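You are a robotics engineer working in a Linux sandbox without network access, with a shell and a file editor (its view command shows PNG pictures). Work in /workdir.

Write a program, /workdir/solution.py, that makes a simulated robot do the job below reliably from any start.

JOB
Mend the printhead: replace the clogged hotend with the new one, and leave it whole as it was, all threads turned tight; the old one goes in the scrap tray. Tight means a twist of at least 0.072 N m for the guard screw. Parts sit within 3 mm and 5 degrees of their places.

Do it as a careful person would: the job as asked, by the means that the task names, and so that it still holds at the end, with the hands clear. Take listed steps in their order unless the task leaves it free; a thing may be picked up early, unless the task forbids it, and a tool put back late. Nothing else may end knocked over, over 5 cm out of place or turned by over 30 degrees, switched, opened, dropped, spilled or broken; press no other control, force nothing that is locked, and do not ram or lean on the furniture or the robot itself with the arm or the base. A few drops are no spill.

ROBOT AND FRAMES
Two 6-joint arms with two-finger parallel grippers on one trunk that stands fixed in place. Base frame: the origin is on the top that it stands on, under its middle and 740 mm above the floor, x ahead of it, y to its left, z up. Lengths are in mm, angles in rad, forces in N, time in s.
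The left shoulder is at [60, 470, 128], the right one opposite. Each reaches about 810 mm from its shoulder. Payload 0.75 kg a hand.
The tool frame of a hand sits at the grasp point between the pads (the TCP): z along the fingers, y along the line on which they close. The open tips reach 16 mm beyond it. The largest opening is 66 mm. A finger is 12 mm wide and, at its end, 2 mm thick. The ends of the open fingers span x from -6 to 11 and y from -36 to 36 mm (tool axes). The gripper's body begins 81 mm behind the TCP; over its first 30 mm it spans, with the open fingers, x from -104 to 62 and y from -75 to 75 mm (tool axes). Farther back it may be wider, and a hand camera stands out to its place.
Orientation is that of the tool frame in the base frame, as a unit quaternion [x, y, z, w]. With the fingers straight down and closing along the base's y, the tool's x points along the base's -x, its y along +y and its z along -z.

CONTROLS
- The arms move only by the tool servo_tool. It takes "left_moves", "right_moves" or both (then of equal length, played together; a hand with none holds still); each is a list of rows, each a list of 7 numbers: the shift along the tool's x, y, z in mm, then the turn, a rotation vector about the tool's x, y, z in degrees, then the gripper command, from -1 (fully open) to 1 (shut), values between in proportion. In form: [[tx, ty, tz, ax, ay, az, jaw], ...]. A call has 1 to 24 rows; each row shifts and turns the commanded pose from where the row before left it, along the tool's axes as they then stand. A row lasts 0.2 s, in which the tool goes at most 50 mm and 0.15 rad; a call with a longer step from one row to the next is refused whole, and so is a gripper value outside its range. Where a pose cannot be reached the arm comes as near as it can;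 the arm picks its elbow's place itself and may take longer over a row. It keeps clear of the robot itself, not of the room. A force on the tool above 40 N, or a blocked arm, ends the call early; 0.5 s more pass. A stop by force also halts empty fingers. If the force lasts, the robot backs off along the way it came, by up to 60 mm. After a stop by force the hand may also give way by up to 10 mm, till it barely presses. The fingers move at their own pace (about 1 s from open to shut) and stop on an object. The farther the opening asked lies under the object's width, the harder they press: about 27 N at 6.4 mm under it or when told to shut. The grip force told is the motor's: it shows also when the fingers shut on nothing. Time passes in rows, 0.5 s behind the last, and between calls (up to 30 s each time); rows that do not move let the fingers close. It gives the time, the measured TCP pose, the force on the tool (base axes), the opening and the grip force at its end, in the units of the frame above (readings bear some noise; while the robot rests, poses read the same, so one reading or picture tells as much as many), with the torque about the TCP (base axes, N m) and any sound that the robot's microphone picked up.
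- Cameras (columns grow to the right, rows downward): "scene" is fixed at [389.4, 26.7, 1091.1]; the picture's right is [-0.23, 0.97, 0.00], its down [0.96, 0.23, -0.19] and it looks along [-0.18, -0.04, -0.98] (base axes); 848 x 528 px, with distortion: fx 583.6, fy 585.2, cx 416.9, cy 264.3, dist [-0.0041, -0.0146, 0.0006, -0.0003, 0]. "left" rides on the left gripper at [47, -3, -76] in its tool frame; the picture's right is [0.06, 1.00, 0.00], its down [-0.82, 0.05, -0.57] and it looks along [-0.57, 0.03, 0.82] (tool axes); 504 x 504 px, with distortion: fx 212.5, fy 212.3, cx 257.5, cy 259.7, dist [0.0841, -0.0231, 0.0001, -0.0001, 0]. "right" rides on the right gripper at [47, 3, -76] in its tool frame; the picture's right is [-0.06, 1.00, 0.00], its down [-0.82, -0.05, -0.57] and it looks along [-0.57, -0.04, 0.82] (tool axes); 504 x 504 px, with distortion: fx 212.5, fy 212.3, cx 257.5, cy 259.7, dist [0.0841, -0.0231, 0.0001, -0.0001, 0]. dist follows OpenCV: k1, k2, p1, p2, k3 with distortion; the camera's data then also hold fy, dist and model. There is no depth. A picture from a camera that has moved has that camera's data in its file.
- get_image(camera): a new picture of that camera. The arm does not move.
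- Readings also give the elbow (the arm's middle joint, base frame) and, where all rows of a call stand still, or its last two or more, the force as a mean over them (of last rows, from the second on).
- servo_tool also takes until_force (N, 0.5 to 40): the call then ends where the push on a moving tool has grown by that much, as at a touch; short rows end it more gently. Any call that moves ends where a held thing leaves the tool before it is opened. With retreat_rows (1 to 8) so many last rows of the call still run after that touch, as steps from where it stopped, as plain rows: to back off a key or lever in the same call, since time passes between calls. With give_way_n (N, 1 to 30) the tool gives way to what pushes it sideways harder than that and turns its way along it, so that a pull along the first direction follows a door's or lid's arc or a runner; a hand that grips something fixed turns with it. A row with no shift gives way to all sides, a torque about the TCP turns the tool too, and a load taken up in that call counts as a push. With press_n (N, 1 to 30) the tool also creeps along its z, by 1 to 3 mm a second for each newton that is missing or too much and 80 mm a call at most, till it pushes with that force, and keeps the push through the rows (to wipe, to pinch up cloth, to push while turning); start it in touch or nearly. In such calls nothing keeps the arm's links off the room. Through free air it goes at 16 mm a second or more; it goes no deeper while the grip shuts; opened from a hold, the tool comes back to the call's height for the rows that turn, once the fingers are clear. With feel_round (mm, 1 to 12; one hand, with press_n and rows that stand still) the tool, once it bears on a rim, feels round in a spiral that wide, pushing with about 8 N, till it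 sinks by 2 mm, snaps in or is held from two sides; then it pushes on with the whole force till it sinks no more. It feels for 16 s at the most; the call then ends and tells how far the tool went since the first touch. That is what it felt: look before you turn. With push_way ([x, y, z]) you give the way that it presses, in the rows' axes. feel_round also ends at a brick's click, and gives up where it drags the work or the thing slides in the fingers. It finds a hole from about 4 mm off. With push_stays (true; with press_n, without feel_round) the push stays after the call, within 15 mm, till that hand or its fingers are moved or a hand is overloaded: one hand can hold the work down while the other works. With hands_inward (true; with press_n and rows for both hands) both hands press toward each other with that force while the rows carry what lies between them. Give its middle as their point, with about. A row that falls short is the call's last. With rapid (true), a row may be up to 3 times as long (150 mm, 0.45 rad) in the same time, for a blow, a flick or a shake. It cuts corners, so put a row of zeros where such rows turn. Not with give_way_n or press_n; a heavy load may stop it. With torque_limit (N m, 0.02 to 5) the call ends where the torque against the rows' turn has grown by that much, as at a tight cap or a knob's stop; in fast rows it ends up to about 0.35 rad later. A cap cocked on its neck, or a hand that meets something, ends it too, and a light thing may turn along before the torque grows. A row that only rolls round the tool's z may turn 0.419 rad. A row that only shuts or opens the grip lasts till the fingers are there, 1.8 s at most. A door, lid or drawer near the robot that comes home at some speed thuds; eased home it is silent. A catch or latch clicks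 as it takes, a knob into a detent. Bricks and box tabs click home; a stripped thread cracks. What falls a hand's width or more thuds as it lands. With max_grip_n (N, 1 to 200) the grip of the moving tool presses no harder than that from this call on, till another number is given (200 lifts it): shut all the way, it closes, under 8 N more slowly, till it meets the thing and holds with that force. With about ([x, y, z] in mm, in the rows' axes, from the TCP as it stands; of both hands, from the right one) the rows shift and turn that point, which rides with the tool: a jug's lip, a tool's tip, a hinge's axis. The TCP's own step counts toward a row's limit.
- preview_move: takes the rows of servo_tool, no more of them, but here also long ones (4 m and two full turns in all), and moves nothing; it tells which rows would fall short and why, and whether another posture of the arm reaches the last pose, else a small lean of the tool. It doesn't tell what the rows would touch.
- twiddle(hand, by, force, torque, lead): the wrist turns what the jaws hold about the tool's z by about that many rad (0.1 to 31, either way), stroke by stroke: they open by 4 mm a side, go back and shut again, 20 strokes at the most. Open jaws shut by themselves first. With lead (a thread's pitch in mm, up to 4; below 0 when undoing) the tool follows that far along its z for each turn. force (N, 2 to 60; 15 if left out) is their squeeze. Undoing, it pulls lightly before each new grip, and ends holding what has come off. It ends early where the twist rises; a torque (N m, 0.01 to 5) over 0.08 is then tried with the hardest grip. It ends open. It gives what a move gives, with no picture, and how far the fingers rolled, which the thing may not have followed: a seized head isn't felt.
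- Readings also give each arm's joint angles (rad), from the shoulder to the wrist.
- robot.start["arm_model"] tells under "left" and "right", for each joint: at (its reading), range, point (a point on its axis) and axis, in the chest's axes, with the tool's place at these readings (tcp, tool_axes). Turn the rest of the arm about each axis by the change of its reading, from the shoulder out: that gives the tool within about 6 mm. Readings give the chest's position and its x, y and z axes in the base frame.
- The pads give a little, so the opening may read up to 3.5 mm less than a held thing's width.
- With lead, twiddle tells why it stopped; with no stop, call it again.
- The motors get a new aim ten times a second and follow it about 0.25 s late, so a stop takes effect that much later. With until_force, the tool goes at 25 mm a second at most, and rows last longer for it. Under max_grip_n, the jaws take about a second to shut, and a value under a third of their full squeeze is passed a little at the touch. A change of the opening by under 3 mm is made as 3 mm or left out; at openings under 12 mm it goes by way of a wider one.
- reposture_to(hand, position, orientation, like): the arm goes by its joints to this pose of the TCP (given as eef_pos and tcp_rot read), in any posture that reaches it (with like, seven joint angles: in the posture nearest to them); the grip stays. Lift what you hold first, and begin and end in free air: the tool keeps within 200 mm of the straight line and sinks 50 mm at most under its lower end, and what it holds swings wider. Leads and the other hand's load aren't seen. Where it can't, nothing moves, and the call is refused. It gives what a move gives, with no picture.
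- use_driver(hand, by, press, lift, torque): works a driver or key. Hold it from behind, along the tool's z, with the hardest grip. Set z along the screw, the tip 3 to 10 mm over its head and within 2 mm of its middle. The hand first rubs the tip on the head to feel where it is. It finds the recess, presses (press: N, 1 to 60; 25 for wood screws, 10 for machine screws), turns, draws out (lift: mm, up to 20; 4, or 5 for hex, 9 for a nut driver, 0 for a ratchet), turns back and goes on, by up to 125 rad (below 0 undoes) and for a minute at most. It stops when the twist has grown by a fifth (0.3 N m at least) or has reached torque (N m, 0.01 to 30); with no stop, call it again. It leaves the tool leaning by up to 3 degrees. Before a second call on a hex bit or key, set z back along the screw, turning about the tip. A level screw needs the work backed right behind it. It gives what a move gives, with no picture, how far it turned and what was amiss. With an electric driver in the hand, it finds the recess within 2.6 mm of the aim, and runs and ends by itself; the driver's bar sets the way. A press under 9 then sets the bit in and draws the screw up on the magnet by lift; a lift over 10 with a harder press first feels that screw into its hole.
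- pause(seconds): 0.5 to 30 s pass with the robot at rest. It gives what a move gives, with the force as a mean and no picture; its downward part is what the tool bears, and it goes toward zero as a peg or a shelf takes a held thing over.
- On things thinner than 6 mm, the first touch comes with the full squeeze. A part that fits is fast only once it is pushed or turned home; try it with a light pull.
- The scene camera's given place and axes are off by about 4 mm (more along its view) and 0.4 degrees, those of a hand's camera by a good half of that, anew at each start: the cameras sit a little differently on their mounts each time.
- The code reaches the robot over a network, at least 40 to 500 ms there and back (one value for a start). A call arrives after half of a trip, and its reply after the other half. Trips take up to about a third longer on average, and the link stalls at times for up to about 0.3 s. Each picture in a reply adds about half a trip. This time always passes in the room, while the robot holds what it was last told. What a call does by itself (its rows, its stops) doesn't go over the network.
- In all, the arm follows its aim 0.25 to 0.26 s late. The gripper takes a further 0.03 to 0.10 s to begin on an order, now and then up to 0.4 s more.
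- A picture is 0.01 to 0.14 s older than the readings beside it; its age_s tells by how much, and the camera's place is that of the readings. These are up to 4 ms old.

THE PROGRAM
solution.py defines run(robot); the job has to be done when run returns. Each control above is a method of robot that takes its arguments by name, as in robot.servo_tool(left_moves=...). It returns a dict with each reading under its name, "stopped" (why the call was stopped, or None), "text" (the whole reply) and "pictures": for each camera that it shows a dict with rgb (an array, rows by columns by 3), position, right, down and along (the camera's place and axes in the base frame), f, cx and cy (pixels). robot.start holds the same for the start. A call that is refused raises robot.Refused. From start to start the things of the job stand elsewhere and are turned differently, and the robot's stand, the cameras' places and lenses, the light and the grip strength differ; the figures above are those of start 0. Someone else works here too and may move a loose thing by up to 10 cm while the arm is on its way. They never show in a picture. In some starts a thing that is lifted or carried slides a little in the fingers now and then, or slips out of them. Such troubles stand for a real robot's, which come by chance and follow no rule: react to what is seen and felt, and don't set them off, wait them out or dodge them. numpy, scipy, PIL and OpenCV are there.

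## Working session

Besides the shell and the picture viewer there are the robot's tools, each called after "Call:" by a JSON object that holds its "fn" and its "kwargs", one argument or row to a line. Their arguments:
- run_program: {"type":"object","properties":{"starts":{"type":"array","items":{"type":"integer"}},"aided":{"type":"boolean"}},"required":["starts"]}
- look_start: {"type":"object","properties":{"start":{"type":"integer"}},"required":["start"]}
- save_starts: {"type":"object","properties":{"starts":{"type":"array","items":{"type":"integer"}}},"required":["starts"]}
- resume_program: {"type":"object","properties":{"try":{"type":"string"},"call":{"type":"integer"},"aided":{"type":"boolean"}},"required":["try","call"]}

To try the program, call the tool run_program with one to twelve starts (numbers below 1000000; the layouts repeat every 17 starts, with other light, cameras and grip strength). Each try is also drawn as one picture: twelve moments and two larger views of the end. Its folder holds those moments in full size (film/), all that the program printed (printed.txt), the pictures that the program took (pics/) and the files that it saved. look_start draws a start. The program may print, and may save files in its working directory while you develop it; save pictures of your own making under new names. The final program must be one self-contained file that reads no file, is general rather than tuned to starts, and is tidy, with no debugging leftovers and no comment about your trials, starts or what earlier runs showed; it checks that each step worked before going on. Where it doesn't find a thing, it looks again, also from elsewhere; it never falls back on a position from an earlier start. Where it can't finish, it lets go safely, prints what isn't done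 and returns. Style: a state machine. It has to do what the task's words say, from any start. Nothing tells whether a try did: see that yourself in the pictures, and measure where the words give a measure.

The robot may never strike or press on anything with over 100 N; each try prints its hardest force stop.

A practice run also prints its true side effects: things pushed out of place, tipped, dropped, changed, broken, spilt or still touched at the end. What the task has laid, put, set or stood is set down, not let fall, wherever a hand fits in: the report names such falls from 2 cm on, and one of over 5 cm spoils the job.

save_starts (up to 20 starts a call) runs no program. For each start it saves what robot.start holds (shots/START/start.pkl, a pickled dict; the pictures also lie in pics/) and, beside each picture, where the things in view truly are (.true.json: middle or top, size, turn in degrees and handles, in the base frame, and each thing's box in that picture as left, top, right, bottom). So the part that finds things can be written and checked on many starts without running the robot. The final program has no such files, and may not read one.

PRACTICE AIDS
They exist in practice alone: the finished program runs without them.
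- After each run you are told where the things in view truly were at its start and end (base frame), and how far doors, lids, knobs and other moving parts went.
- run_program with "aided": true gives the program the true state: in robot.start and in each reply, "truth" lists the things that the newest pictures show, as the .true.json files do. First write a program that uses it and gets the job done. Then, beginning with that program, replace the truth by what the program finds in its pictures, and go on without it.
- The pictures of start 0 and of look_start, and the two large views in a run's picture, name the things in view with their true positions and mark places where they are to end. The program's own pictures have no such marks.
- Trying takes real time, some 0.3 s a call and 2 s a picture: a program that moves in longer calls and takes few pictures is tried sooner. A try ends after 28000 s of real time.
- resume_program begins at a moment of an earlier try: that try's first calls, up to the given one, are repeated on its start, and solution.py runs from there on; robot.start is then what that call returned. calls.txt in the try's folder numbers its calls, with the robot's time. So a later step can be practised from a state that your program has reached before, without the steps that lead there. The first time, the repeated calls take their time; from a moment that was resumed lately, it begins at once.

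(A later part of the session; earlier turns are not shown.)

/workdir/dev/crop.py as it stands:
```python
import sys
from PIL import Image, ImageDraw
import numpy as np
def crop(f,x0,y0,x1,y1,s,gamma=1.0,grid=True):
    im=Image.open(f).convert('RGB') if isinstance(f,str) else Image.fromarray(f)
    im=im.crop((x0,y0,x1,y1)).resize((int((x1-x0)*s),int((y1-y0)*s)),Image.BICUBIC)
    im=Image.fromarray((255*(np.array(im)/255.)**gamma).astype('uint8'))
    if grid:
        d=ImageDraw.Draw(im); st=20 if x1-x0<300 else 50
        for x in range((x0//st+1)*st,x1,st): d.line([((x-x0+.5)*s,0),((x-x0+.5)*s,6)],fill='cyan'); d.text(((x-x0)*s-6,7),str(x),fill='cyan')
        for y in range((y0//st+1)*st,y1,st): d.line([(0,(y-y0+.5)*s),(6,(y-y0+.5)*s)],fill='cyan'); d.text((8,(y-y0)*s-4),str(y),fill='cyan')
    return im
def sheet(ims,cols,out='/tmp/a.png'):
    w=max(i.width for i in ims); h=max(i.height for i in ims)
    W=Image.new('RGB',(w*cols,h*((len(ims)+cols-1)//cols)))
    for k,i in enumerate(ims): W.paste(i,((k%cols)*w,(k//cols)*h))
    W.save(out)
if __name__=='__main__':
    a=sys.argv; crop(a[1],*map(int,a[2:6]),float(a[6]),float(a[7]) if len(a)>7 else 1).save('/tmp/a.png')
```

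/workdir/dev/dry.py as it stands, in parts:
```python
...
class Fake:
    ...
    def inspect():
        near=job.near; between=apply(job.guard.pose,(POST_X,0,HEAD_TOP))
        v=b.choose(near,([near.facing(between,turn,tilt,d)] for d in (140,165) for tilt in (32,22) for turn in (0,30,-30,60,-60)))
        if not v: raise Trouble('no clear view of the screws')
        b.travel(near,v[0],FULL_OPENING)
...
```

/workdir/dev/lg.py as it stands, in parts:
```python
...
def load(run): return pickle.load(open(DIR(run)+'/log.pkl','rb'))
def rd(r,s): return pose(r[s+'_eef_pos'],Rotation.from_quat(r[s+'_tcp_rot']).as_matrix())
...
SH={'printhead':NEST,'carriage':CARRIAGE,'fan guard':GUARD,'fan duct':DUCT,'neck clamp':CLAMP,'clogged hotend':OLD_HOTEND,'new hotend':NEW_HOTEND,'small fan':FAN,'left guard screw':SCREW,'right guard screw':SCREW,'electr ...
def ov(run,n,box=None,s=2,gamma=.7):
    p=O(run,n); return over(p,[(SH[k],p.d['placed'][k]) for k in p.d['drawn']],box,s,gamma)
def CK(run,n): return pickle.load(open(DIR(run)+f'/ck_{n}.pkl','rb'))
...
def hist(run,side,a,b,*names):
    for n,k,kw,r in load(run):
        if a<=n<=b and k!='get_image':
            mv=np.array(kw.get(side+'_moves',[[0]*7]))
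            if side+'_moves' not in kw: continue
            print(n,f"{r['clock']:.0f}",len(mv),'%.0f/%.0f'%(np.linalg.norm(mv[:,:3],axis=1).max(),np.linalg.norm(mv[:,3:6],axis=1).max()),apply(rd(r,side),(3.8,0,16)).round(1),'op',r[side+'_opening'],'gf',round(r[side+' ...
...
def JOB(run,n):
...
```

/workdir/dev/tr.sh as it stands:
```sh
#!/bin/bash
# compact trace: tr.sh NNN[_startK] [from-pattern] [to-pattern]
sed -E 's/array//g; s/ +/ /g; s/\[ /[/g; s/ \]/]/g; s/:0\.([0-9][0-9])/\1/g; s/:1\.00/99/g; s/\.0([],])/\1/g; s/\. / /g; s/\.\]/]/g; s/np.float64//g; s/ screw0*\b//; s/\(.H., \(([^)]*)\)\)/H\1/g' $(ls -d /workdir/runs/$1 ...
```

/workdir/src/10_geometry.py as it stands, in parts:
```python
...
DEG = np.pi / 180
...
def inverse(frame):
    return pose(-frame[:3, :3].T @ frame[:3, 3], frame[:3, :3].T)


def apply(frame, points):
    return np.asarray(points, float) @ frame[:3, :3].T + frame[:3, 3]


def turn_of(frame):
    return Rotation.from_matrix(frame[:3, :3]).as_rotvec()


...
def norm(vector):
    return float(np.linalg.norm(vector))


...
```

```bash
cd /workdir; dev/tr.sh 067_start1 "turn_screw right" "=== guard_off" | sed -E 's/print[0-9]+ //; s/hoten.*fan[0-9]+ //; s/\[\(\[.*//; s/ y-?[0-9.]+\/None//' | cut -c1-210 | grep -v 'spot' | head -32; python3 -c "
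import sys; sys.path.insert(0,'dev')
from lg import *
j=JOB('067_start1',33); P=j.carriage.pose
d=CK('067_start1',136); 
for n,k,kw,r in load('067_start1'):
    if 52<=n<=100 and 'right_moves' in kw:
        t=[x for x in r.get('truth',[]) if 'shaft' in x['name'] and 'electric' in x['name']]
        print(n,len(kw['right_moves']),apply(rd(r,'right')@d['things']['electric driver']['place'],(0,0,0)).round(1),np.round(r['right_contact_force']),t[0]['pivot'] if t else '')
"
```

```text
[47] t=74 > turn_screw right guard 
[49] obs r [1.4 -0.4 -1.1 -0.2 -0.2 -0.1] carri99 guard79 drive87 est[124.8 90.2 80.2] true[132 89 80] t1.1/[-0.02, 0, 1] H[-6 , -31.3, 80.2]
[52] obs l [-0.9 1.8 -2.8 -0.3 -0.1 0] carri56 guard77 screw90 drive82 est[117.8 91.8 69.1] true[125 90 69] t0.9/[0.02, 0.01, 1] H[-13.1, -29.7, 69.2] H[-7 , -29.9, 60.6] 
[55] obs l [1.4 1.3 -0.5 -0 0 -0] carri67 guard70 screw65 drive79 est[118.6 91 67.1] true[125 90 67] t0.9/[0.02, 0.01, 1] H[-12.3, -30.5, 67.1] H[-7.2, -30.1, 60.5] 
[55] t=92 > set_bit right guard 
[58] obs l [-0.1 -0.8 1 -0 -0 0] carri68 guard66 drive85 est[123.9 91.4 66] true[131 90 66] t0.4/[0, 0, 1] H[-7.1, -30.2, 66]
[62] obs l [0.4 0 0 -0 -0.1 0] carri71 guard63 drive85 est[124.4 91.3 63.5] true[131 90 63] t0.4/[-0.01, 0, 1] H[-6.6, -30.3, 63.5]
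 -> set_bit False bit 1.5
[63] t=101 > draw_bit
[65] obs l [0.1 -0.2 0.2 -0.1 -0.1 -0.1] carri81 guard64 drive42 est[128.2 94.5 65.6] true[135 91 65] t1.3/[-0.02, 0.01, 1] H[-2.7, -27.2, 65.4]
 -> draw_bit None 
[67] obs r [-0.2 -0.1 0.5 -0 -0.2 0] carri83 guard81 drive73 est[126.6 91.7 76] true[133 90 76] t0.7/[0, 0.02, 1] H[-4.1, -29.8, 76]
[69] obs l [0.3 -0 0.4 0 0.1 0.1] carri78 guard62 screw70 drive79 est[127 90.3 76.6] true[133 90 76] t0.8/[0, 0.01, 1] H[-3.8, -31.4, 76.5] H[-7.3, -30.1, 60.1] 
[72] obs l [0.1 -0.3 -0.5 0.1 0.1 0.1] carri62 guard79 screw85 drive82 est[125.2 92.4 78] true[133 91 78] t0.4/[0, 0.01, 1] H[-5.7, -29.3, 77.9] H[-7.3, -30.1, 60] 
[72] t=114 > set_bit right guard 
[76] obs l [-0.3 0.7 0.6 -0 0.1 -0.1] carri57 guard79 drive79 est[123.2 92 63.3] true[131 91 63] t0.2/[-0.01, 0, 1] H[-7.7, -29.7, 63.3]
[80] obs l [0 -0.2 0.4 -0 -0 0.1] carri62 guard77 drive79 est[123.8 92 65.1] true[131 90 64] t0.3/[-0.01, 0, 1] H[-7.2, -29.7, 65.1]
 -> set_bit False bit 1.5
[81] t=125 > draw_bit
[83] obs l [0 0.2 -0.6 0.1 -0 0.1] carri56 guard84 drive75 est[128.1 94.2 65.6] true[135 91 65] t1.3/[-0.02, 0.01, 1] H[-2.7, -27.6, 65.2]
 -> draw_bit None 
[85] obs r - drive67 est[125.9 91.6 72.7] true[132 89 72] t0.6/[0, 0.01, 1] H[-4.7, -30.1, 72.7]
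[85] obs r - drive68 est[125.9 91.6 72.7] true[132 89 72] t0.6/[0, 0.01, 1] H[-4.7, -30.1, 72.7]
[87] obs l [-0.2 -0 0.1 -0.1 -0 -0] carri66 guard80 screw70 drive75 est[125.6 92.6 73] true[132 89 73] t0.4/[0, 0.01, 1] H[-5.1, -29.1, 73] H[-7.4, -30.1, 59.2] 
[90] obs l [1 1.1 -1.1 -0.1 -0.1 -0.1] carri83 guard64 screw65 drive85 est[124.3 91.9 75.7] true[132 90 75] t0.4/[0, 0.01, 1] H[-6.6, -29.9, 75.6] H[-7.3, -29.9, 59.3] 
[90] t=138 > set_bit right guard 
[94] obs l [-0.2 -0.7 1.1 0.1 -0 0.1] carri86 guard65 drive81 est[123.8 93.3 65.4] true[132 92 65] t0.3/[-0.01, 0, 1] H[-7 , -28.5, 65.3]
[97] obs l [0.1 0.2 0.2 0.1 -0.1 0] carri90 guard64 drive79 est[123.2 92 63.2] true[130 90 63] t0.3/[-0.01, 0, 1] H[-7.7, -29.9, 63.1]
 -> set_bit False bit 1.0
[98] t=147 > draw_bit
[100] obs l [0.1 0.2 -0.2 0 0 -0.1] carri86 guard64 drive39 est[124.4 94.7 63.6] true[132 90 63] t0.8/[-0.01, 0.02, 1] H[-6.5, -27.3, 63.2]
 -> draw_bit None 
56 4 [127.4  85.2  63.5] [-1.  4.  2.] [132.0, 91.0, 63.0]
57 4 [125.9  84.9  65.8] [-1.  2.  2.] [131.0, 90.0, 66.0]
59 4 [124.9  84.8  66.4] [-1.  2.  1.] [130.0, 90.0, 66.0]
60 4 [126.5  85.5  65.3] [-1.  1.  1.] [132.0, 91.0, 65.0]
61 4 [126.4  84.9  63.3] [-1.  3.  1.] [131.0, 90.0, 63.0]
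63 3 [126.5  87.   58.9] [0. 3. 6.] [131.0, 91.0, 59.0]
64 8 [130.6  88.1  65.3] [ 1. -6. -8.] [135.0, 91.0, 65.0]
66 2 [128.2  87.   75.9] [ 1. -9. -8.] [133.0, 90.0, 76.0]
73 4 [128.2  87.1  63.8] [-1.  2.  2.] [133.0, 90.0, 64.0]
74 4 [125.3  88.1  65.6] [-0. -1.  0.] [130.0, 91.0, 66.0]
75 4 [126.3  87.5  63. ] [0. 2. 2.] [131.0, 91.0, 63.0]
77 4 [125.8  86.8  63.5] [-1.  1.  2.] [130.0, 90.0, 63.0]
78 4 [127.9  86.9  63.8] [-1.  2.  1.] [132.0, 90.0, 64.0]
79 4 [126.8  87.3  64.6] [0. 1. 2.] [131.0, 90.0, 64.0]
81 3 [127.3  89.   58.7] [0. 4. 5.] [131.0, 90.0, 59.0]
82 8 [131.1  89.6  65.2] [ 0. -1. -6.] [135.0, 91.0, 65.0]
84 2 [128.3  88.4  72.3] [ 0. -2. -9.] [132.0, 89.0, 72.0]
91 4 [128.   89.7  64.6] [-0.  0.  2.] [132.0, 91.0, 65.0]
92 4 [126.   87.9  61.4] [-1.  2.  2.] [130.0, 89.0, 61.0]
93 4 [127.6  90.5  65. ] [-2.  1.  1.] [132.0, 92.0, 65.0]
95 4 [128.7  88.9  63.8] [-1.  2.  2.] [133.0, 90.0, 64.0]
96 4 [126.7  89.2  62.8] [-1.  1.  1.] [130.0, 90.0, 63.0]
98 3 [127.6  91.6  58.5] [-0.  3.  5.] [131.0, 90.0, 59.0]
99 8 [128.6  92.1  63.3] [ 0. -3. -9.] [132.0, 90.0, 63.0]
```

```bash
cd /workdir; dev/tr.sh 067_start1 "=== scrap" | sed -E 's/print[0-9]+ //; s/ y-?[0-9.]+\/None//' | cut -c1-200 | grep -v 'spot tool\|spot elec\|back_off\|look_round\|spot scrap\|spot fan guard\|spot neck' | head -75
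```

```text
=== scrap call 325 t=437
[326] t=441 > pick_up right clogged hotend
[326] t=441 > take right clogged hotend 
[328] obs r - hoten77 est[137.6 -0 5.4] true[144 -3 11] y-46.1/-46.0 t0.4/0 H[9.3, -119.6, 10.3]
[330] obs r - hoten73 est[138.1 -0.6 6.9] true[144 -3 11] y-46.2/-46.0 t0.3/0 H[9.8, -120.1, 11.8]
[336] t=454 > place_in_tray
[338] obs r - tray98 est[12.3 -224.7 14] true[18 -225 13] y-0.2/-90.0 t0.2/0
[338] t=458 > lay right clogged hotend 
[343] t=464 > let_go right clogged hotend 
[348] obs r - tray97 est[14.1 -224.2 10.1] true[18 -224 13] y-0.2/-90.0 t0.5/0
[350] obs r - hoten96 est[6.3 -224.9 12.7] true[12 -226 15] y0.0/0.0 t0.1/0
=== fetch_new call 351 t=472
[353] obs r - hoten81 est[144.2 -198.6 10.1] true[149 -201 11] y-5.3/-4.0 t0.2/0
[353] t=475 > map_room
[358] t=479 > pick_up left new hotend
[358] t=479 > take left new hotend 
[360] obs l - hoten48 est[141.5 -200.5 11.1] true[149 -201 11] y-4.5/-4.0 t0.2/0
[360] spot new hotend (([148., -172]), 80) est[142.7 -203.9 11] true[149 -201 11] y-10.0/-4.0 t0.0/0
[360] obs l - hoten52 est[143.1 -202.3 10.4] true[149 -201 11] y-9.9/-4.0 t0.1/0
[360] ## Trouble: the new hotend is not where it was
=== recover call 360 t=484
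[369] spot fan duct (([179., 255]), 1) est[152.5 254.8 19.7] true[160 253 19] y-89.5/-90.0 t0.2/0
[369] spot new hotend (([141., -167]), 91) est[141.5 -199.3 11] true[149 -201 11] y0.6/-4.0 t0.0/0
[369] spot clogged hotend (([6., -193]), 90) est[6.3 -224.9 12.7] true[12 -226 15] y0.0/0.0 t0.1/0
=== fetch_new call 369 t=493
[371] obs r - hoten79 est[143.6 -198.1 9.5] true[149 -201 11] y-2.4/-4.0 t0.2/0
[371] t=500 > map_room
[376] t=504 > pick_up left new hotend
[376] t=504 > take left new hotend 
[378] obs l - hoten44 est[143.6 -198.1 9.5] true[149 -201 11] y-2.4/-4.0 t0.2/0
[378] spot new hotend (([134., -271]), -96) est[137.9 -239.4 11] true[149 -201 11] y173.7/-4.0 t0.0/0
[378] obs l - hoten55 est[138.2 -239.4 9.6] true[149 -201 11] y174.6/-4.0 t0.1/0
[378] ## Trouble: the new hotend is not where it was
=== recover call 378 t=509
[387] spot fan duct (([179., 255]), 1) est[152.5 254.8 19.7] true[160 253 19] y-89.5/-90.0 t0.2/0
[387] spot new hotend (([140., -168]), 92) est[140.7 -199.7 11] true[149 -201 11] y1.6/-4.0 t0.0/0
[387] spot clogged hotend (([6., -193]), 90) est[6.3 -224.9 12.7] true[12 -226 15] y0.0/0.0 t0.1/0
=== fetch_new call 387 t=518
[389] obs r - hoten81 est[143.7 -199.1 9.6] true[149 -201 11] y-4.6/-4.0 t0.3/0
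[389] t=526 > map_room
[394] t=529 > pick_up left new hotend
[394] t=529 > take left new hotend 
[396] obs l - hoten46 est[139.3 -202.5 9.2] true[149 -201 11] y-0.6/-4.0 t0.2/0
[396] spot new hotend (([132., -271]), -98) est[136.5 -239.4 11] true[149 -201 11] y172.2/-4.0 t0.0/0
[396] obs l - hoten56 est[137.3 -240.3 9.3] true[149 -201 11] y174.0/-4.0 t0.1/0
[399] obs l - hoten58 est[139.5 -236.8 9.3] true[149 -201 11] y175.1/-4.0 t0.9/0
[399] spot new hotend (([145., -167]), 86) est[142.4 -199.4 11] true[149 -201 11] y-4.1/-4.0 t0.0/0
[399] obs l - hoten66 est[142.3 -199.3 2.7] true[149 -201 11] y-5.0/-4.0 t0.6/0
[401] obs l - hoten45 est[139.5 -236.2 9.3] true[149 -201 11] y175.5/-4.0 t0.9/0
[410] obs l - hoten37 est[139.5 -236.2 9.3] true[149 -201 11] y175.5/-6.0 t0.9/0
[410] ## Trouble: the new hotend is gone from under the hand
=== recover call 410 t=555
[419] spot fan duct (([179., 255]), 1) est[152.5 254.8 19.7] true[160 253 19] y-89.5/-90.0 t0.2/0
[419] spot new hotend (([137., -268]), -95) est[139.5 -236.2 9.3] true[149 -201 11] y175.5/-6.0 t0.9/0
[419] spot clogged hotend (([6., -193]), 90) est[6.3 -224.9 12.7] true[12 -226 15] y0.0/0.0 t0.1/0
=== fetch_new call 419 t=565
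[421] obs r - hoten50 est[139.5 -235.8 9.2] true[149 -201 11] y175.1/-6.0 t0.9/0
[421] spot new hotend (([145., -167]), 85) est[142.7 -198.5 11] true[149 -201 11] y-4.9/-6.0 t0.0/0
[421] obs r - hoten76 est[142.7 -197.9 8.8] true[149 -201 11] y-4.7/-6.0 t0.2/0
[421] t=572 > map_room
[426] t=576 > pick_up left new hotend
[426] t=576 > take left new hotend 
[428] obs l - hoten67 est[140.8 -200.4 9.3] true[149 -201 11] y-6.4/-6.0 t0.4/0
[428] spot new hotend (([131., -270]), -98) est[135.9 -238.4 11] true[149 -201 11] y172.0/-6.0 t0.0/0
[428] obs l - hoten56 est[136.5 -239.2 8.9] true[149 -201 11] y173.9/-6.0 t0.0/0
[430] obs l - hoten63 est[140.2 -199.9 9.6] true[149 -201 11] y-6.4/-6.0 t0.5/0
[438] obs l - hoten68 est[139.8 -198.7 33] true[147 -200 34] y-6.9/-7.0 t0.3/1
[438] obs l - hoten54 est[143 -198.4 38.9] true[147 -200 34] y-14.9/-7.0 t14.6/1
[438] t=592 > hand_over new hotend left left 
[438] t=592 > free_spot left new hotend 
[438] t=592 > lay left new hotend 
[440] obs l - hoten86 est[131.7 -17.3 60.9] true[140 -19 61] y-51.3/-51.0 t1.0/1 H[-13.9, -151.2, 66.1]
[443] t=599 > let_go left new hotend 
[447] obs l - hoten55 est[133.2 -16.1 11.3] true[141 -18 11] y-52.0/-52.0 t0.2/0 H[-12.5, -149.8, 16.3]
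[447] spot new hotend False 
```

```bash
cd /workdir; python3 -c "
import sys; sys.path.insert(0,'dev')
from lg import *
import inspect; print(inspect.signature(sheet), inspect.signature(over))
r='067_start1'
sheet([ov(r,n,None,1) for n in (360,396,401,428,438,447)],3)
" ; cat dev/sn.py | head -50
```

```text
(ims, cols, out='/tmp/a.png') (p, placed, box=None, s=2, gamma=0.7)
import pickle,sys,glob
sys.path.insert(0,'/workdir/dev')
for f in sorted(glob.glob('/workdir/src/*.py')): exec(open(f).read())
from crop import crop,sheet
np.set_printoptions(suppress=True,linewidth=200,precision=2)
def snapload(f):
    d=pickle.load(open(f,'rb')); p=Picture.__new__(Picture); p.rgb=d['rgb'].astype(np.float32); p.log=np.log(cv2.GaussianBlur(p.rgb,(0,0),0.8)+8)
    p.camera=d['cam']; p.focal=d['focal']; p.centre=d['centre']; p.dist=d['dist']; p.clear=d['clear'].astype(np.float32); p.tool=d['tool']; p.read=d['read']; p.truth=d['truth']; return p
def on_plane(p,px,F,axis,val):
    """pixel -> point in frame F on the plane coordinate[axis]=val"""
    o=apply(inverse(F),p.camera[:3,3]); r=p.rays(px)@F[:3,:3]
    return o+r*((val-o[axis])/r[:,axis:axis+1])
def rectify(p,F,axis,val,a0,a1,b0,b1,s=5,gamma=.7,tick=10):
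    """orthophoto of the plane axis=val in frame F; other two axes span a0..a1 (right), b0..b1 (up)"""
    from PIL import Image,ImageDraw
    A=np.arange(a0,a1,1/s)+.5/s; B=np.arange(b1,b0,-1/s)-.5/s; g=np.zeros((len(B),len(A),3)); o=[k for k in range(3) if k!=axis]
    g[...,o[0]]=A[None]; g[...,o[1]]=B[:,None]; g[...,axis]=val
    px=p.pixels(apply(F,g)).astype(np.float32); im=cv2.remap(p.rgb,px[...,0],px[...,1],cv2.INTER_CUBIC)
    im=Image.fromarray((255*(np.clip(im,0,255)/255)**gamma).astype('uint8')); d=ImageDraw.Draw(im)
    for x in range(int(np.ceil(a0/tick))*tick,int(a1),tick):
        d.text(((x-a0)*s-6,0),str(x),fill='cyan')
        for y in range(int(np.ceil(b0/tick))*tick,int(b1),tick): d.rectangle([(x-a0)*s-1,(b1-y)*s-1,(x-a0)*s,(b1-y)*s],fill='cyan')
    for y in range(int(np.ceil(b0/tick))*tick,int(b1),tick): d.text((0,(b1-y)*s-5),str(y),fill='cyan')
    return im
H2=flat(188,70)
def fixcam(p,H=H2,shapes=None,verbose=True):
    shapes=shapes or [NEST,CARRIAGE]; C=p.camera
    sc=lambda x:[(s,inverse(C@from_twist(x))@H) for s in shapes]
    f=Fit(p,sc,[3,3,3,.015,.015,.015],(8,6,4,3,2,1.5)); p.camera=C@from_twist(f.x)
    if verbose: print(f.x*[1,1,1,57,57,57],f.spread*[1,1,1,57,57,57],f.hits,f.shown)
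    return p
def over(p,placed,box=None,s=2,gamma=.7):
    from PIL import Image
    box=box or (0,0,p.rgb.shape[1],p.rgb.shape[0]); x0,y0,x1,y1=box
    im=np.array(crop(p.rgb.astype('uint8'),*box,s,gamma,False))
    pl=[(sh,inverse(p.camera)@T) for sh,T in placed]
    for rows,(sh,T) in zip(visible_edges(p,pl),pl):
        if not len(rows): continue
        spot,nrm,found=find_steps(p,T,rows,2); found=found>.12; px=p.project(apply(T,rows[:,:3]))
        ok=found&(np.abs(((px-spot)*nrm).sum(1))<0.8)
        for q,g in zip(px,ok): cv2.circle(im,tuple(int(v) for v in np.round(((q-(x0,y0))*s+(s-1)/2)*16)),18,(0,255,255) if g else (255,0,255),-1,cv2.LINE_AA,4)
    return Image.fromarray(im)
def L(n): return snapload(glob.glob(f'/workdir/runs/{n[:3]}*/s_{n[3:]}.pkl')[0])
```

View /tmp/a.png

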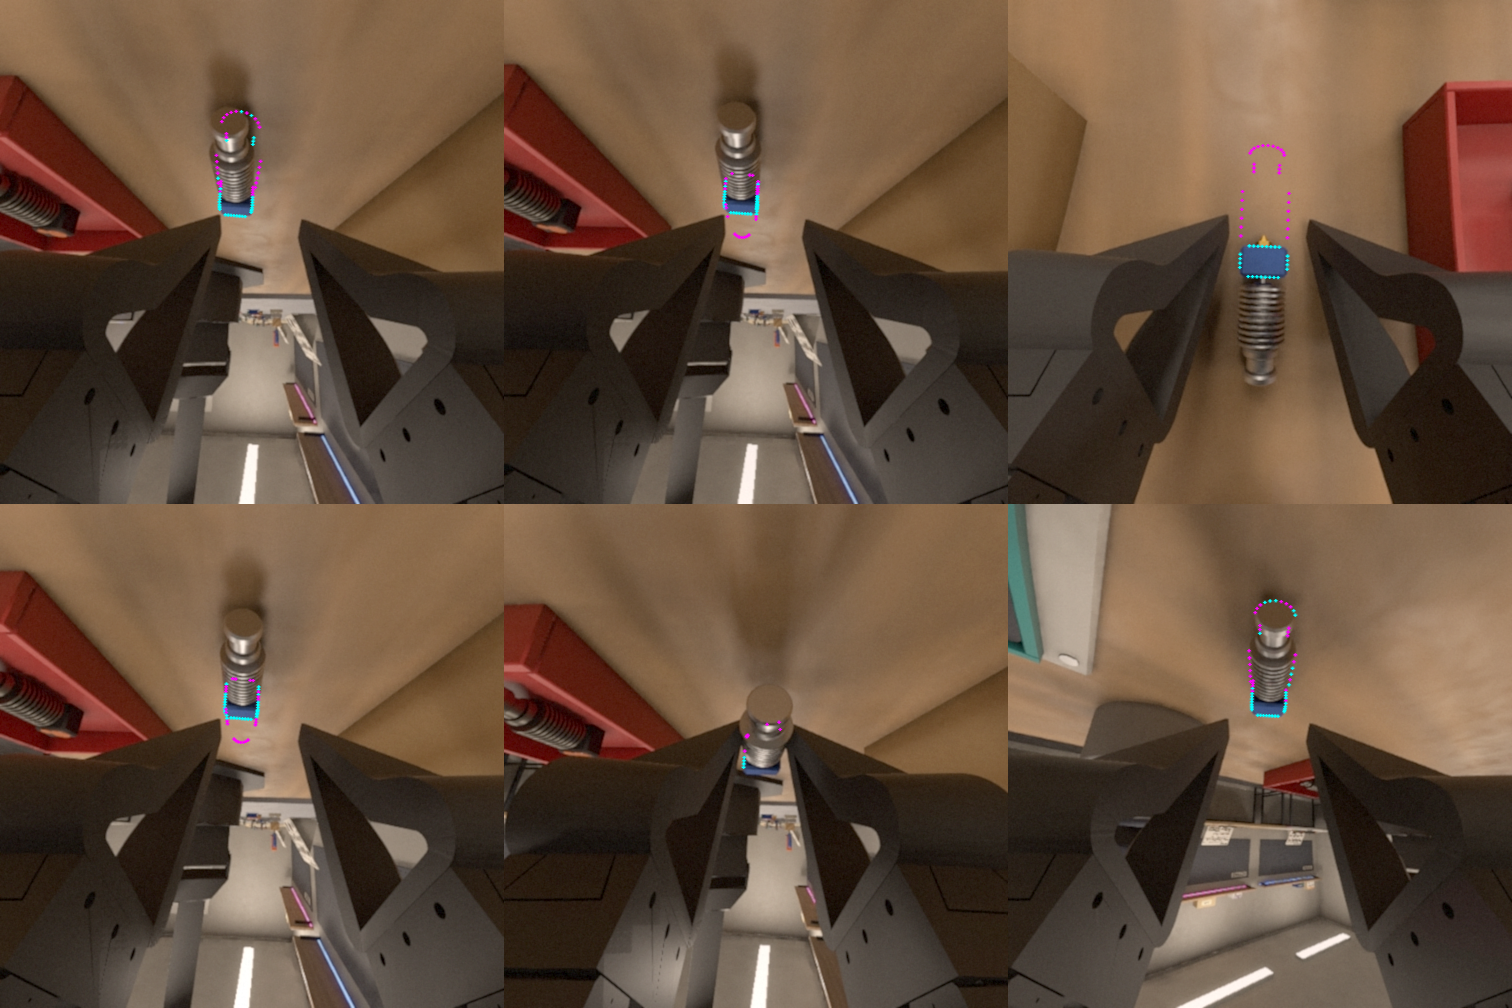

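```bash
cd /workdir; dev/tr.sh 067_start1 "=== new_in" | sed -E 's/print[0-9]+ //; s/ y-?[0-9.]+\/None//' | cut -c1-190 | grep -v 'spot tool\|spot elec\|back_off\|look_round\|spot scrap\|spot fan guard\|spot neck\|spot clog' | head -110
```

```text
=== new_in call 448 t=607
[448] t=607 > install new hotend 
[448] t=607 > remove new hotend 
[448] t=607 > pick_up left new hotend 
[448] t=607 > take left new hotend 
[450] obs l - hoten78 est[134.1 -16.7 9.6] true[141 -18 11] y-51.5/-52.0 t0.1/0 H[-11.6, -150.5, 14.6]
[452] obs l - hoten77 est[133.7 -16.2 9.8] true[141 -18 11] y-52.1/-52.0 t0.1/0 H[-12 , -149.8, 14.8]
[456] obs l - hoten87 est[131.1 -14 36.8] true[138 -16 39] y-51.2/-51.0 t3.5/1 H[-14.1, -147.8, 42.9]
[458] obs l [-0.6 -0.9 -0.8 0 0 -0.2] carri75 hoten83 est[95.2 121.1 85.6] true[102 121 87] y-89.6/-90.0 t0.9/4 H[-55 , -0.8, 90.9]
[460] obs l [0.6 1 0.4 -0.2 -0.2 0.1] carri99 hoten96 est[96.7 122.7 41] true[105 121 40] y-90.1/-90.0 t3.3/4 H[-53.8, 1.1, 44.9]
[463] t=625 > lower new hotend
[465] obs l [0.1 -0.3 -0.3 0 -0.2 0] carri96 hoten98 est[97.7 121.7 25.7] true[106 120 25] y-90.1/-90.0 t1.0/1 H[-52.3, 0.1, 30.5]
[467] obs l [-0.1 -0 0.7 0.1 0 -0] carri99 hoten87 est[98 121.3 23.3] true[106 120 23] y-90.3/-90.0 t0.7/1 H[-51.9, -0.2, 28.2]
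 -> lower 0.6941723605933419
[467] t=628 > let_go left new hotend carriage
[470] t=631 > check_seated new hotend
[471] obs l [0.3 -0.1 0.3 -0.1 0.1 0] carri91 hoten82 est[98.2 121.3 22.4] true[106 120 23] y-90.3/-90.0 t2.4/0 H[-51.3, -0.2, 27.7]
[472] obs l [-0.1 -0.3 -0.3 -0.1 0.1 0] carri88 hoten84 est[98.2 121.2 22.2] true[106 120 23] y-90.6/-90.0 t1.8/0 H[-51.3, -0.2, 27.7]
=== clamp_on call 472 t=631
[472] t=631 > install neck clamp
[472] t=631 > remove neck clamp 
[472] t=631 > pick_up left neck clamp 
[472] t=631 > take left neck clamp 
[474] obs l - clamp99 est[0.3 193.9 5.9] true[8 193 5] y-90.1/-90.0 t0.4/0 H[-130 , 72.3, 11.4]
[476] obs l - clamp97 est[0.2 193.9 5.2] true[8 193 5] y-90.1/-90.0 t0.4/0 H[-130 , 72.3, 10.7]
[481] obs l - clamp90 est[0.4 193.3 39.4] true[8 193 40] y-90.1/-90.0 t1.9/1 H[-130 , 71.8, 44.8]
[483] obs l [0.4 -0.1 -0 -0.2 -0.1 -0.1] carri94 hoten84 clamp92 est[120.8 120.3 78.2] true[128 119 79] y-90.5/-90.0 t0.3/2 H[-9.6, -1.4, 83.7]
[485] obs l [-0.3 -0 -0.1 -0 -0 0.1] carri99 hoten84 clamp90 est[118.9 120.5 63.5] true[126 119 64] y-89.6/-89.0 t0.5/2 H[-11.5, -1.2, 69.1]
[489] t=650 > lower neck clamp
[491] !! None stopped in row 2 (left hand): it sank and bears again, or is held from two sides; the commanded pose is now the measured one
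[492] obs l [0.2 0.2 0.1 0.1 -0.1 0] carri83 hoten78 clamp64 est[123.2 120.6 47.3] true[130 120 46] y-89.9/-90.0 t0.6/5 H[-7.2, -1.1, 52.9]
[492] obs l [0 0 -0 0 -0 -0] carri83 hoten78 clamp84 est[122.7 120.6 46.4] true[130 120 46] y-91.2/-90.0 t7.5/5 H[-7.1, -0.8, 51.8]
[493] !! None stopped in row 2 (left hand): it sank and bears again, or is held from two sides; the commanded pose is now the measured one
[494] obs l [0.5 0.2 0.2 -0 -0.3 -0] carri85 hoten82 clamp89 est[122.9 120.1 36.1] true[131 119 36] y-91.2/-90.0 t7.9/2 H[-6.8, -1.1, 41.5]
[496] obs l [-0 -0.2 0.1 -0.1 -0.2 -0.1] carri76 hoten87 clamp82 est[123 120.4 36.3] true[131 119 35] y-91.8/-90.0 t8.1/0 H[-6.8, -0.5, 41.7]
 -> lower 1.754111829449677
[496] t=678 > let_go left neck clamp carriage
[499] t=682 > check_seated neck clamp
[500] obs l [0.1 -0.3 0.3 0.1 0.1 0] carri78 hoten79 clamp94 est[123.2 121.1 37.1] true[131 119 35] y-90.0/-90.0 t0.6/0 H[-7 , -0.1, 42]
[501] obs l [-0 0.1 -0.2 -0.2 0.1 -0] carri83 hoten71 clamp92 est[123.1 121.1 36.8] true[131 119 35] y-90.0/-90.0 t0.6/0 H[-7.1, -0 , 42.3]
[501] ## Trouble: the neck clamp does not sit right
=== recover call 501 t=682
[510] spot fan duct (([179., 255]), 1) est[152.5 254.8 19.7] true[160 253 19] y-89.5/-90.0 t0.2/0
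=== clamp_on call 510 t=689
[510] t=689 > install neck clamp
[510] t=689 > remove neck clamp 
[510] t=689 > take left neck clamp 
[512] obs l [0.4 0 -1.5 -0 0.1 -0.1] carri83 hoten76 clamp91
[514] obs l [-0.6 0 0.3 0.1 -0.1 0] carri86 hoten72 clamp88 est[123.2 121 36.6] true[131 119 35] y-89.9/-90.0 t0.7/0 H[-7 , -0.1, 42]
[519] t=705 > draw_off neck clamp
[520] !! None stopped in row 9 (left hand): the held thing left the tool; the commanded pose is now the measured one
[520] ## Trouble: stopped in row 9 (left hand): the held thing left the tool; the commanded pose is now the measured one
=== recover call 520 t=708
[530] spot fan duct (([179., 255]), 1) est[152.5 254.8 19.7] true[160 253 19] y-89.5/-90.0 t0.2/0
=== clamp_on call 530 t=716
[530] t=716 > install neck clamp
[530] t=716 > remove neck clamp 
[530] t=716 > take left neck clamp 
[532] obs l [0.5 0.3 0.3 -0 0 0] carri89 hoten78 clamp89
[534] obs l [-0.3 -0.1 0 -0.1 0 -0] carri86 hoten71 clamp83 est[122.9 120.8 36.1] true[130 119 35] y-90.0/-90.0 t1.0/0 H[-7.5, -0.3, 41.6]
[540] t=733 > draw_off neck clamp
[549] obs l [-0.1 -0.1 0.5 0.1 -0.1 0.1] carri99 hoten73 clamp87 est[123.5 119.7 62.1] true[131 118 62] y-90.4/-90.0 t1.0/1 H[-7 , -1.3, 67.3]
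[551] obs l [0.2 -0.1 0.2 0.1 0 -0.2] carri99 hoten81 clamp85 est[124.4 120.4 68.2] true[132 118 68] y-89.8/-90.0 t0.9/1 H[-6.1, -0.6, 73.7]
 -> draw_off True
[553] obs l [-0.1 0.7 0.3 -0.2 0 -0.1] carri94 hoten70 clamp89 est[120.9 120.3 78.4] true[128 118 79] y-89.7/-90.0 t0.5/0 H[-9.6, -0.6, 83.9]
[555] obs l [-0.1 -1.4 -1.6 0.3 -0.1 0.6] carri94 hoten83 clamp79 est[119.8 119.5 66.7] true[128 118 66] y-89.9/-90.0 t0.6/0 H[-10.6, -1.4, 72.1]
[559] t=761 > lower neck clamp
[561] !! None stopped in row 2 (left hand): it sank and bears again, or is held from two sides; the commanded pose is now the measured one
[562] obs l [-0.1 0.7 0.9 -0.1 -0 -0.3] carri79 hoten91 clamp98 est[123.8 120.8 35] true[131 119 35] y-89.8/-90.0 t0.3/0 H[-6.7, -0.2, 40.5]
 -> lower 0.4631546067343564
[562] t=771 > let_go left neck clamp carriage
[565] t=775 > check_seated neck clamp
[566] obs l [0.2 -0.1 0.5 0 -0.1 -0] carri79 hoten68 clamp91 est[123.8 121.1 36.2] true[131 119 35] y-89.4/-90.0 t0.3/0 H[-6.8, 0 , 41.5]
[567] obs l [0.1 -0 -0.4 0 0 0] carri82 hoten76 clamp92 est[123.8 121.1 36.3] true[131 119 35] y-89.5/-90.0 t0.2/0 H[-6.8, 0 , 41.8]
=== duct_on call 567 t=775
[567] t=775 > install fan duct
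[567] t=775 > remove fan duct 
[567] t=775 > pick_up left fan duct 
[567] t=775 > take left fan duct 
[569] obs l [0.4 -0.2 -0 -0.1 0.2 0] carri65 hoten39 clamp93 duct97 fan99 est[153.1 254.4 19.1] true[160 253 19] y-89.6/-90.0 t0.4/0 H[23.1, 133.2, 34.1]
[571] obs l [0.5 0.3 -0.4 0 -0.1 0] carri63 hoten35 clamp88 duct99 fan99 est[152.9 254.4 19.6] true[160 253 19] y-89.6/-90.0 t0.4/0 H[23 , 133.3, 34.5]
[577] obs l [-0.4 -0.3 0.4 0.1 0.1 0] carri74 hoten07 clamp91 duct79 fan99 est[149.6 255.7 56.1] true[156 254 56] y-87.1/-87.0 t3.4/4 H[20.5, 134.7, 71]
[578] !! None stopped in row 5 (left hand): the held thing left the tool; the commanded pose is now the measured one
[578] ## Trouble: stopped in row 5 (left hand): the held thing left the tool; the commanded pose is now the measured one
=== recover call 578 t=788
[587] spot fan duct (([208., 218]), -45) est[189.6 236.2 19] true[188 229 20] y-134.6/-131.0 t0.0/60
=== duct_on call 587 t=795
[587] t=795 > install fan duct
[587] t=795 > remove fan duct 
[587] t=795 > pick_up left fan duct 
[587] t=795 > take left fan duct 
[589] obs l [0.3 0.1 -0.7 0 -0.1 -0] carri74 hoten82 clamp70 duct34 fan00 est[189.6 236.2 19] true[188 229 20] y-134.6/-131.0 t0.0/60 H[59.5, 114.8, 33.9]
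[589] spot fan duct False 
[589] ## Trouble: the fan duct is not where it was
=== recover call 589 t=802
[598] spot fan duct (([209., 218]), -43) est[190.1 235.9 19] true[188 229 20] y-132.6/-131.0 t0.0/60
=== duct_on call 598 t=810
[598] t=810 > install fan duct
[598] t=810 > remove fan duct 
[598] t=810 > pick_up left fan duct 
[598] t=810 > take left fan duct 
[600] obs l [0.2 0.5 -0.5 -0.1 0 -0.1] carri79 hoten76 clamp69 duct29 fan00 est[190.1 235.9 19] true[188 229 20] y-132.6/-131.0 t0.0/60 H[60 , 114.6, 33.9]
[600] spot fan duct False 
[600] ## Trouble: the fan duct is not where it was
=== recover call 600 t=816
[609] spot fan duct (([208., 219]), -44) est[189.4 236.6 19] true[188 229 20] y-134.0/-131.0 t0.0/60
=== duct_on call 609 t=824
[609] t=824 > install fan duct
[609] t=824 > remove fan duct 
[609] t=824 > pick_up left fan duct 
```

```bash
cd /workdir; python3 -c "
import sys,glob,pickle; sys.path.insert(0,'dev')
from lg import *
for f in sorted(glob.glob('runs/0[4-7]*/log.pkl')):
    L=pickle.load(open(f,'rb')); held={'left':None,'right':None}; op={'left':66,'right':66}; cnt=0; tot=0
    for n,k,kw,r in L:
        for s in ('left','right'):
            if s+'_moves' in kw:
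                jaw=kw[s+'_moves'][-1][6]; o=r[s+'_opening']
                if jaw>0.9 and o>5 and held[s] is None: held[s]=(n,r['clock'],o,r[s+'_eef_pos']); cnt+=1
                elif held[s] and (jaw<0.9): tot+=r['clock']-held[s][1]; held[s]=None
                elif held[s] and o<held[s][2]-4:
                    h=held[s]; print('  ',f[5:-8],s[0],'grip@',h[0],'w',h[2],'lost@',n,'dt %.1f'%(r['clock']-h[1]),'dz %.0f'%(r[s+'_eef_pos'][2]-h[3][2]),'dxy %.0f'%norm(np.subtract(r[s+'_eef_pos'],h[3])[:2]),'o',o,r.get('heard'),(r['stopped'] or '')[:18],len(kw[s+'_moves'])); held[s]=None
    if cnt>2: print(f[5:-8],'grips',cnt,'held %.0f s'%tot)
"; python3 -c "
import sys; sys.path.insert(0,'dev')
from lg import *
hist('067_start1','left',516,522,'neck clamp'); hist('067_start1','left',572,580,'fan duct','small fan')"
```

```text
040_start2 grips 12 held 117 s
042_start2 grips 3 held 3 s
   047_start2 l grip@ 334 w 51.0 lost@ 335 dt 1.3 dz 2 dxy 3 o 44.7 None  1
047_start2 grips 22 held 144 s
   051_start2 r grip@ 301 w 20.8 lost@ 303 dt 3.2 dz 77 dxy 83 o 0.0 None stopped in row 6 ( 18
051_start2 grips 5 held 61 s
053_start2 grips 3 held 42 s
057_start2 grips 5 held 74 s
059_start1 grips 15 held 254 s
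   059_start2 r grip@ 432 w 20.8 lost@ 435 dt 2.4 dz 47 dxy 5 o 0.0 None stopped in row 1 ( 9
059_start2 grips 16 held 257 s
   060_start1 l grip@ 203 w 20.3 lost@ 204 dt 1.6 dz 3 dxy 3 o 13.9 None  3
   060_start1 l grip@ 206 w 13.9 lost@ 210 dt 2.8 dz 7 dxy 2 o 0.0 None stopped in row 1 ( 3
   060_start1 l grip@ 286 w 18.3 lost@ 287 dt 1.7 dz 6 dxy 2 o 13.7 None  3
   060_start1 l grip@ 289 w 13.9 lost@ 291 dt 1.8 dz 6 dxy 2 o 0.0 None stopped in row 3 ( 3
   060_start1 l grip@ 337 w 13.9 lost@ 344 dt 5.3 dz 11 dxy 2 o 0.8 None stopped in row 3 ( 5
   060_start1 l grip@ 369 w 13.9 lost@ 376 dt 5.7 dz 18 dxy 1 o 0.0 None stopped in row 3 ( 3
   060_start1 l grip@ 467 w 13.7 lost@ 474 dt 6.0 dz 18 dxy 1 o 0.0 None stopped in row 4 ( 4
060_start1 grips 22 held 130 s
061_start1 grips 7 held 67 s
   062_start1 l grip@ 337 w 21.1 lost@ 343 dt 6.8 dz 89 dxy 35 o 0.0 None stopped in row 5 ( 11
062_start1 grips 4 held 40 s
   063_start1 l grip@ 168 w 51.1 lost@ 177 dt 16.8 dz 37 dxy 148 o 0.0 None stopped in row 11  11
063_start1 grips 9 held 511 s
   063_start2 l grip@ 395 w 51.0 lost@ 403 dt 9.2 dz 12 dxy 131 o 20.8 None stopped in row 4 ( 4
063_start2 grips 11 held 294 s
   063_start7 l grip@ 164 w 51.0 lost@ 166 dt 8.2 dz 4 dxy 2 o 44.9 None  16
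   063_start7 l grip@ 195 w 51.0 lost@ 196 dt 3.8 dz 6 dxy 3 o 45.1 None  16
   063_start7 l grip@ 356 w 20.9 lost@ 357 dt 2.0 dz 33 dxy 1 o 0.0 None stopped in row 3 ( 3
063_start7 grips 13 held 592 s
   064_start7 l grip@ 264 w 44.5 lost@ 270 dt 9.6 dz 56 dxy 1 o 38.9 None  5
   064_start7 l grip@ 287 w 44.5 lost@ 290 dt 6.7 dz 15 dxy 0 o 0.0 None stopped in row 3 ( 3
064_start7 grips 8 held 118 s
065_start2 grips 7 held 269 s
066_start0 grips 16 held 374 s
066_start11 grips 15 held 387 s
   067_start1 l grip@ 519 w 13.0 lost@ 520 dt 2.6 dz 10 dxy 2 o 0.0 None stopped in row 9 ( 16
   067_start1 l grip@ 575 w 45.2 lost@ 578 dt 3.5 dz 78 dxy 64 o 0.0 None stopped in row 5 ( 8
067_start1 grips 13 held 432 s
   067_start11 l grip@ 214 w 44.7 lost@ 221 dt 21.4 dz 7 dxy 3 o 39.0 None  16
   067_start11 l grip@ 648 w 52.5 lost@ 649 dt 1.0 dz 1 dxy 2 o 45.6 click  2
067_start11 grips 18 held 823 s
067_start5 grips 16 held 955 s
516 701 4 22/2 [123.4 108.5  38.2] op 30.0 gf 0 [-1 -2  4]   (131, 119, 35, -90, 0)
517 702 4 23/2 [123.  108.3  39.8] op 30.0 gf 0 [-1 -2  5]   (131, 119, 35, -90, 0)
518 704 4 22/2 [123.3 108.6  39.1] op 30.0 gf 0 [-1 -2  4]   (131, 119, 35, -90, 0)
519 705 2 0/0 [123.4 109.   37.8] op 13.0 gf 22 [ 0 -3  4]   (130, 119, 35, -90, 0)
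520 708 16 7/3 [123.8 107.   47.6] op 0.0 gf 17 [ 1 -6  1]  stopped in row 9 ( (130, 119, 35, -90, 0)
521 708 1 3/1 [124.1 108.5  47.7] op 0.0 gf 17 [ 1 -4 -3]   (130, 119, 35, -90, 0)
572 780 4 7/1 [149.4 240.8  36.1] op 54.0 gf 0 [ 0 -1  5]   (160, 252, 19, -90, 1) (158, 252, 39, -90, 1)
573 782 4 20/2 [150.9 241.8  35.7] op 54.0 gf 1 [-1 -2  4]   (159, 254, 19, -89, 1) (157, 254, 39, -89, 1)
574 783 4 20/2 [151.1 242.6  35.6] op 54.0 gf 1 [-1 -2  5]   (160, 255, 19, -87, 2) (158, 254, 40, -87, 2)
575 785 2 0/0 [151.2 242.7  35.3] op 45.2 gf 22 [0 0 7]   (158, 255, 20, -87, 3) (156, 254, 40, -87, 3)
576 786 3 22/2 [150.2 242.7  71.6] op 45.2 gf 22 [ 2  1 -6]   (156, 254, 56, -87, 4) (155, 254, 76, -87, 4)
578 788 8 26/1 [134.4 180.9 113.4] op 0.0 gf 18 [ 1 -3  1]  stopped in row 5 ( (188, 229, 20, -131, 60) (284, 227, 5, -78, 180)
579 789 1 1/0 [134.3 181.6 113.6] op 0.0 gf 18 [ 1  0 -1]   (188, 229, 20, -131, 60) (284, 227, 5, -78, 180)
```

```bash
cd /workdir; cat > dev/slide.py <<'E'
import sys,glob,pickle; sys.path.insert(0,'dev')
from lg import *
NAME={'electric driver':'electric cross screwdriver shaft'}
for D in sorted(sum((glob.glob('runs/'+a) for a in sys.argv[1:]),[])):
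    last={}; cnt=0
    for f in sorted(glob.glob(D+'/o_*.pkl'),key=lambda f:int(f.split('o_')[-1][:-4])):
        d=pickle.load(open(f,'rb')); n=int(f.split('o_')[-1][:-4])
        held=[k for k,v in d['before']['things'].items() if v['on']==('arm',d['side'])]
        for k in list(last):
            if d['before']['things'][k]['on']!=('arm',last[k][2]): del last[k]
        for k in held:
            t=[x for x in d['truth'] if x['name']==NAME.get(k,k)]
            if not t or k not in d['subjects']: continue
            P=inverse(d['tool'])@d['placed'][k]; ref=(0,0,146) if 'driver' in k else SH[k].mark
            if k in last:
                dz=apply(P,ref)-apply(last[k][0],ref); da=norm(turn_of(inverse(last[k][0])@P))/DEG; cnt+=1
                if norm(dz)>2.5 or da>5: print('  ',k,d['side'][0],last[k][1],'->',n,dz.round(1),'%.0f deg'%da,t[0].get('tilt',t[0].get('axis')))
            last[k]=(P,n,d['side'])
    print(D,cnt)
E
python3 dev/slide.py '06[3-7]*' | head -60
```

```text
   electric driver r 49 -> 51 [2.7 0.1 3.7] 0 deg [-0.01, 0.0, 1.0]
   new hotend l 419 -> 430 [ 0.1 -0.3  0.8] 6 deg 1
   new hotend l 430 -> 432 [-0.1  0.2 -1.1] 6 deg 5
   new hotend l 492 -> 503 [-1.   0.5  6.2] 3 deg 6
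   new hotend l 503 -> 505 [ 1.  -0.4 -3.6] 4 deg 6
   new hotend l 567 -> 578 [-0.7 -0.   2.8] 4 deg 4
   new hotend l 578 -> 580 [ 0.6  0.1 -2.7] 4 deg 6
   new hotend l 612 -> 618 [-0.2  0.2  2.9] 3 deg 10
   new hotend l 618 -> 620 [0.1 0.  2.2] 15 deg 12
   new hotend l 620 -> 634 [ 1.4  0.4 -9.3] 16 deg 12
   new hotend l 634 -> 646 [-2.4 -0.4  4.4] 1 deg 2
runs/063_start1 82
   new hotend r 291 -> 293 [-0.9  0.2  1.5] 23 deg 2
   new hotend l 311 -> 313 [-0.1 -0.2  0.2] 22 deg 3
runs/063_start2 32
   new hotend l 376 -> 379 [ 0.2 -0.4  2.2] 6 deg 7
   new hotend l 379 -> 381 [ 0.2  0.2 -0.9] 6 deg 7
   new hotend l 564 -> 575 [-0.5 -0.2  0.5] 7 deg 5
   new hotend l 575 -> 577 [ 0.3  0.2 -0.3] 7 deg 7
   new hotend l 621 -> 632 [ 0.4 -0.2 -0.2] 14 deg 5
   new hotend l 632 -> 634 [-0.7  0.1  0.6] 14 deg 7
   new hotend l 689 -> 700 [ 0.1 -0.1  2.8] 3 deg 6
runs/063_start7 101
   fan duct l 311 -> 313 [ 5.5  0.3 -1.4] 11 deg 19
   fan duct l 313 -> 315 [-5.8 -2.8 -4.6] 19 deg 2
runs/064_start7 15
runs/065_start2 31
runs/066_start0 57
runs/066_start11 55
runs/066_start4 0
runs/066_start5 0
   new hotend l 438 -> 440 [ 0.3 -0.3  0.9] 17 deg 1
   neck clamp l 485 -> 492 [-0.5  0.2 -1.1] 8 deg 5
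runs/067_start1 36
runs/067_start11 63
   fan guard l 222 -> 234 [-0.5 -0.  -0.5] 9 deg 16
runs/067_start4 12
runs/067_start5 60
```

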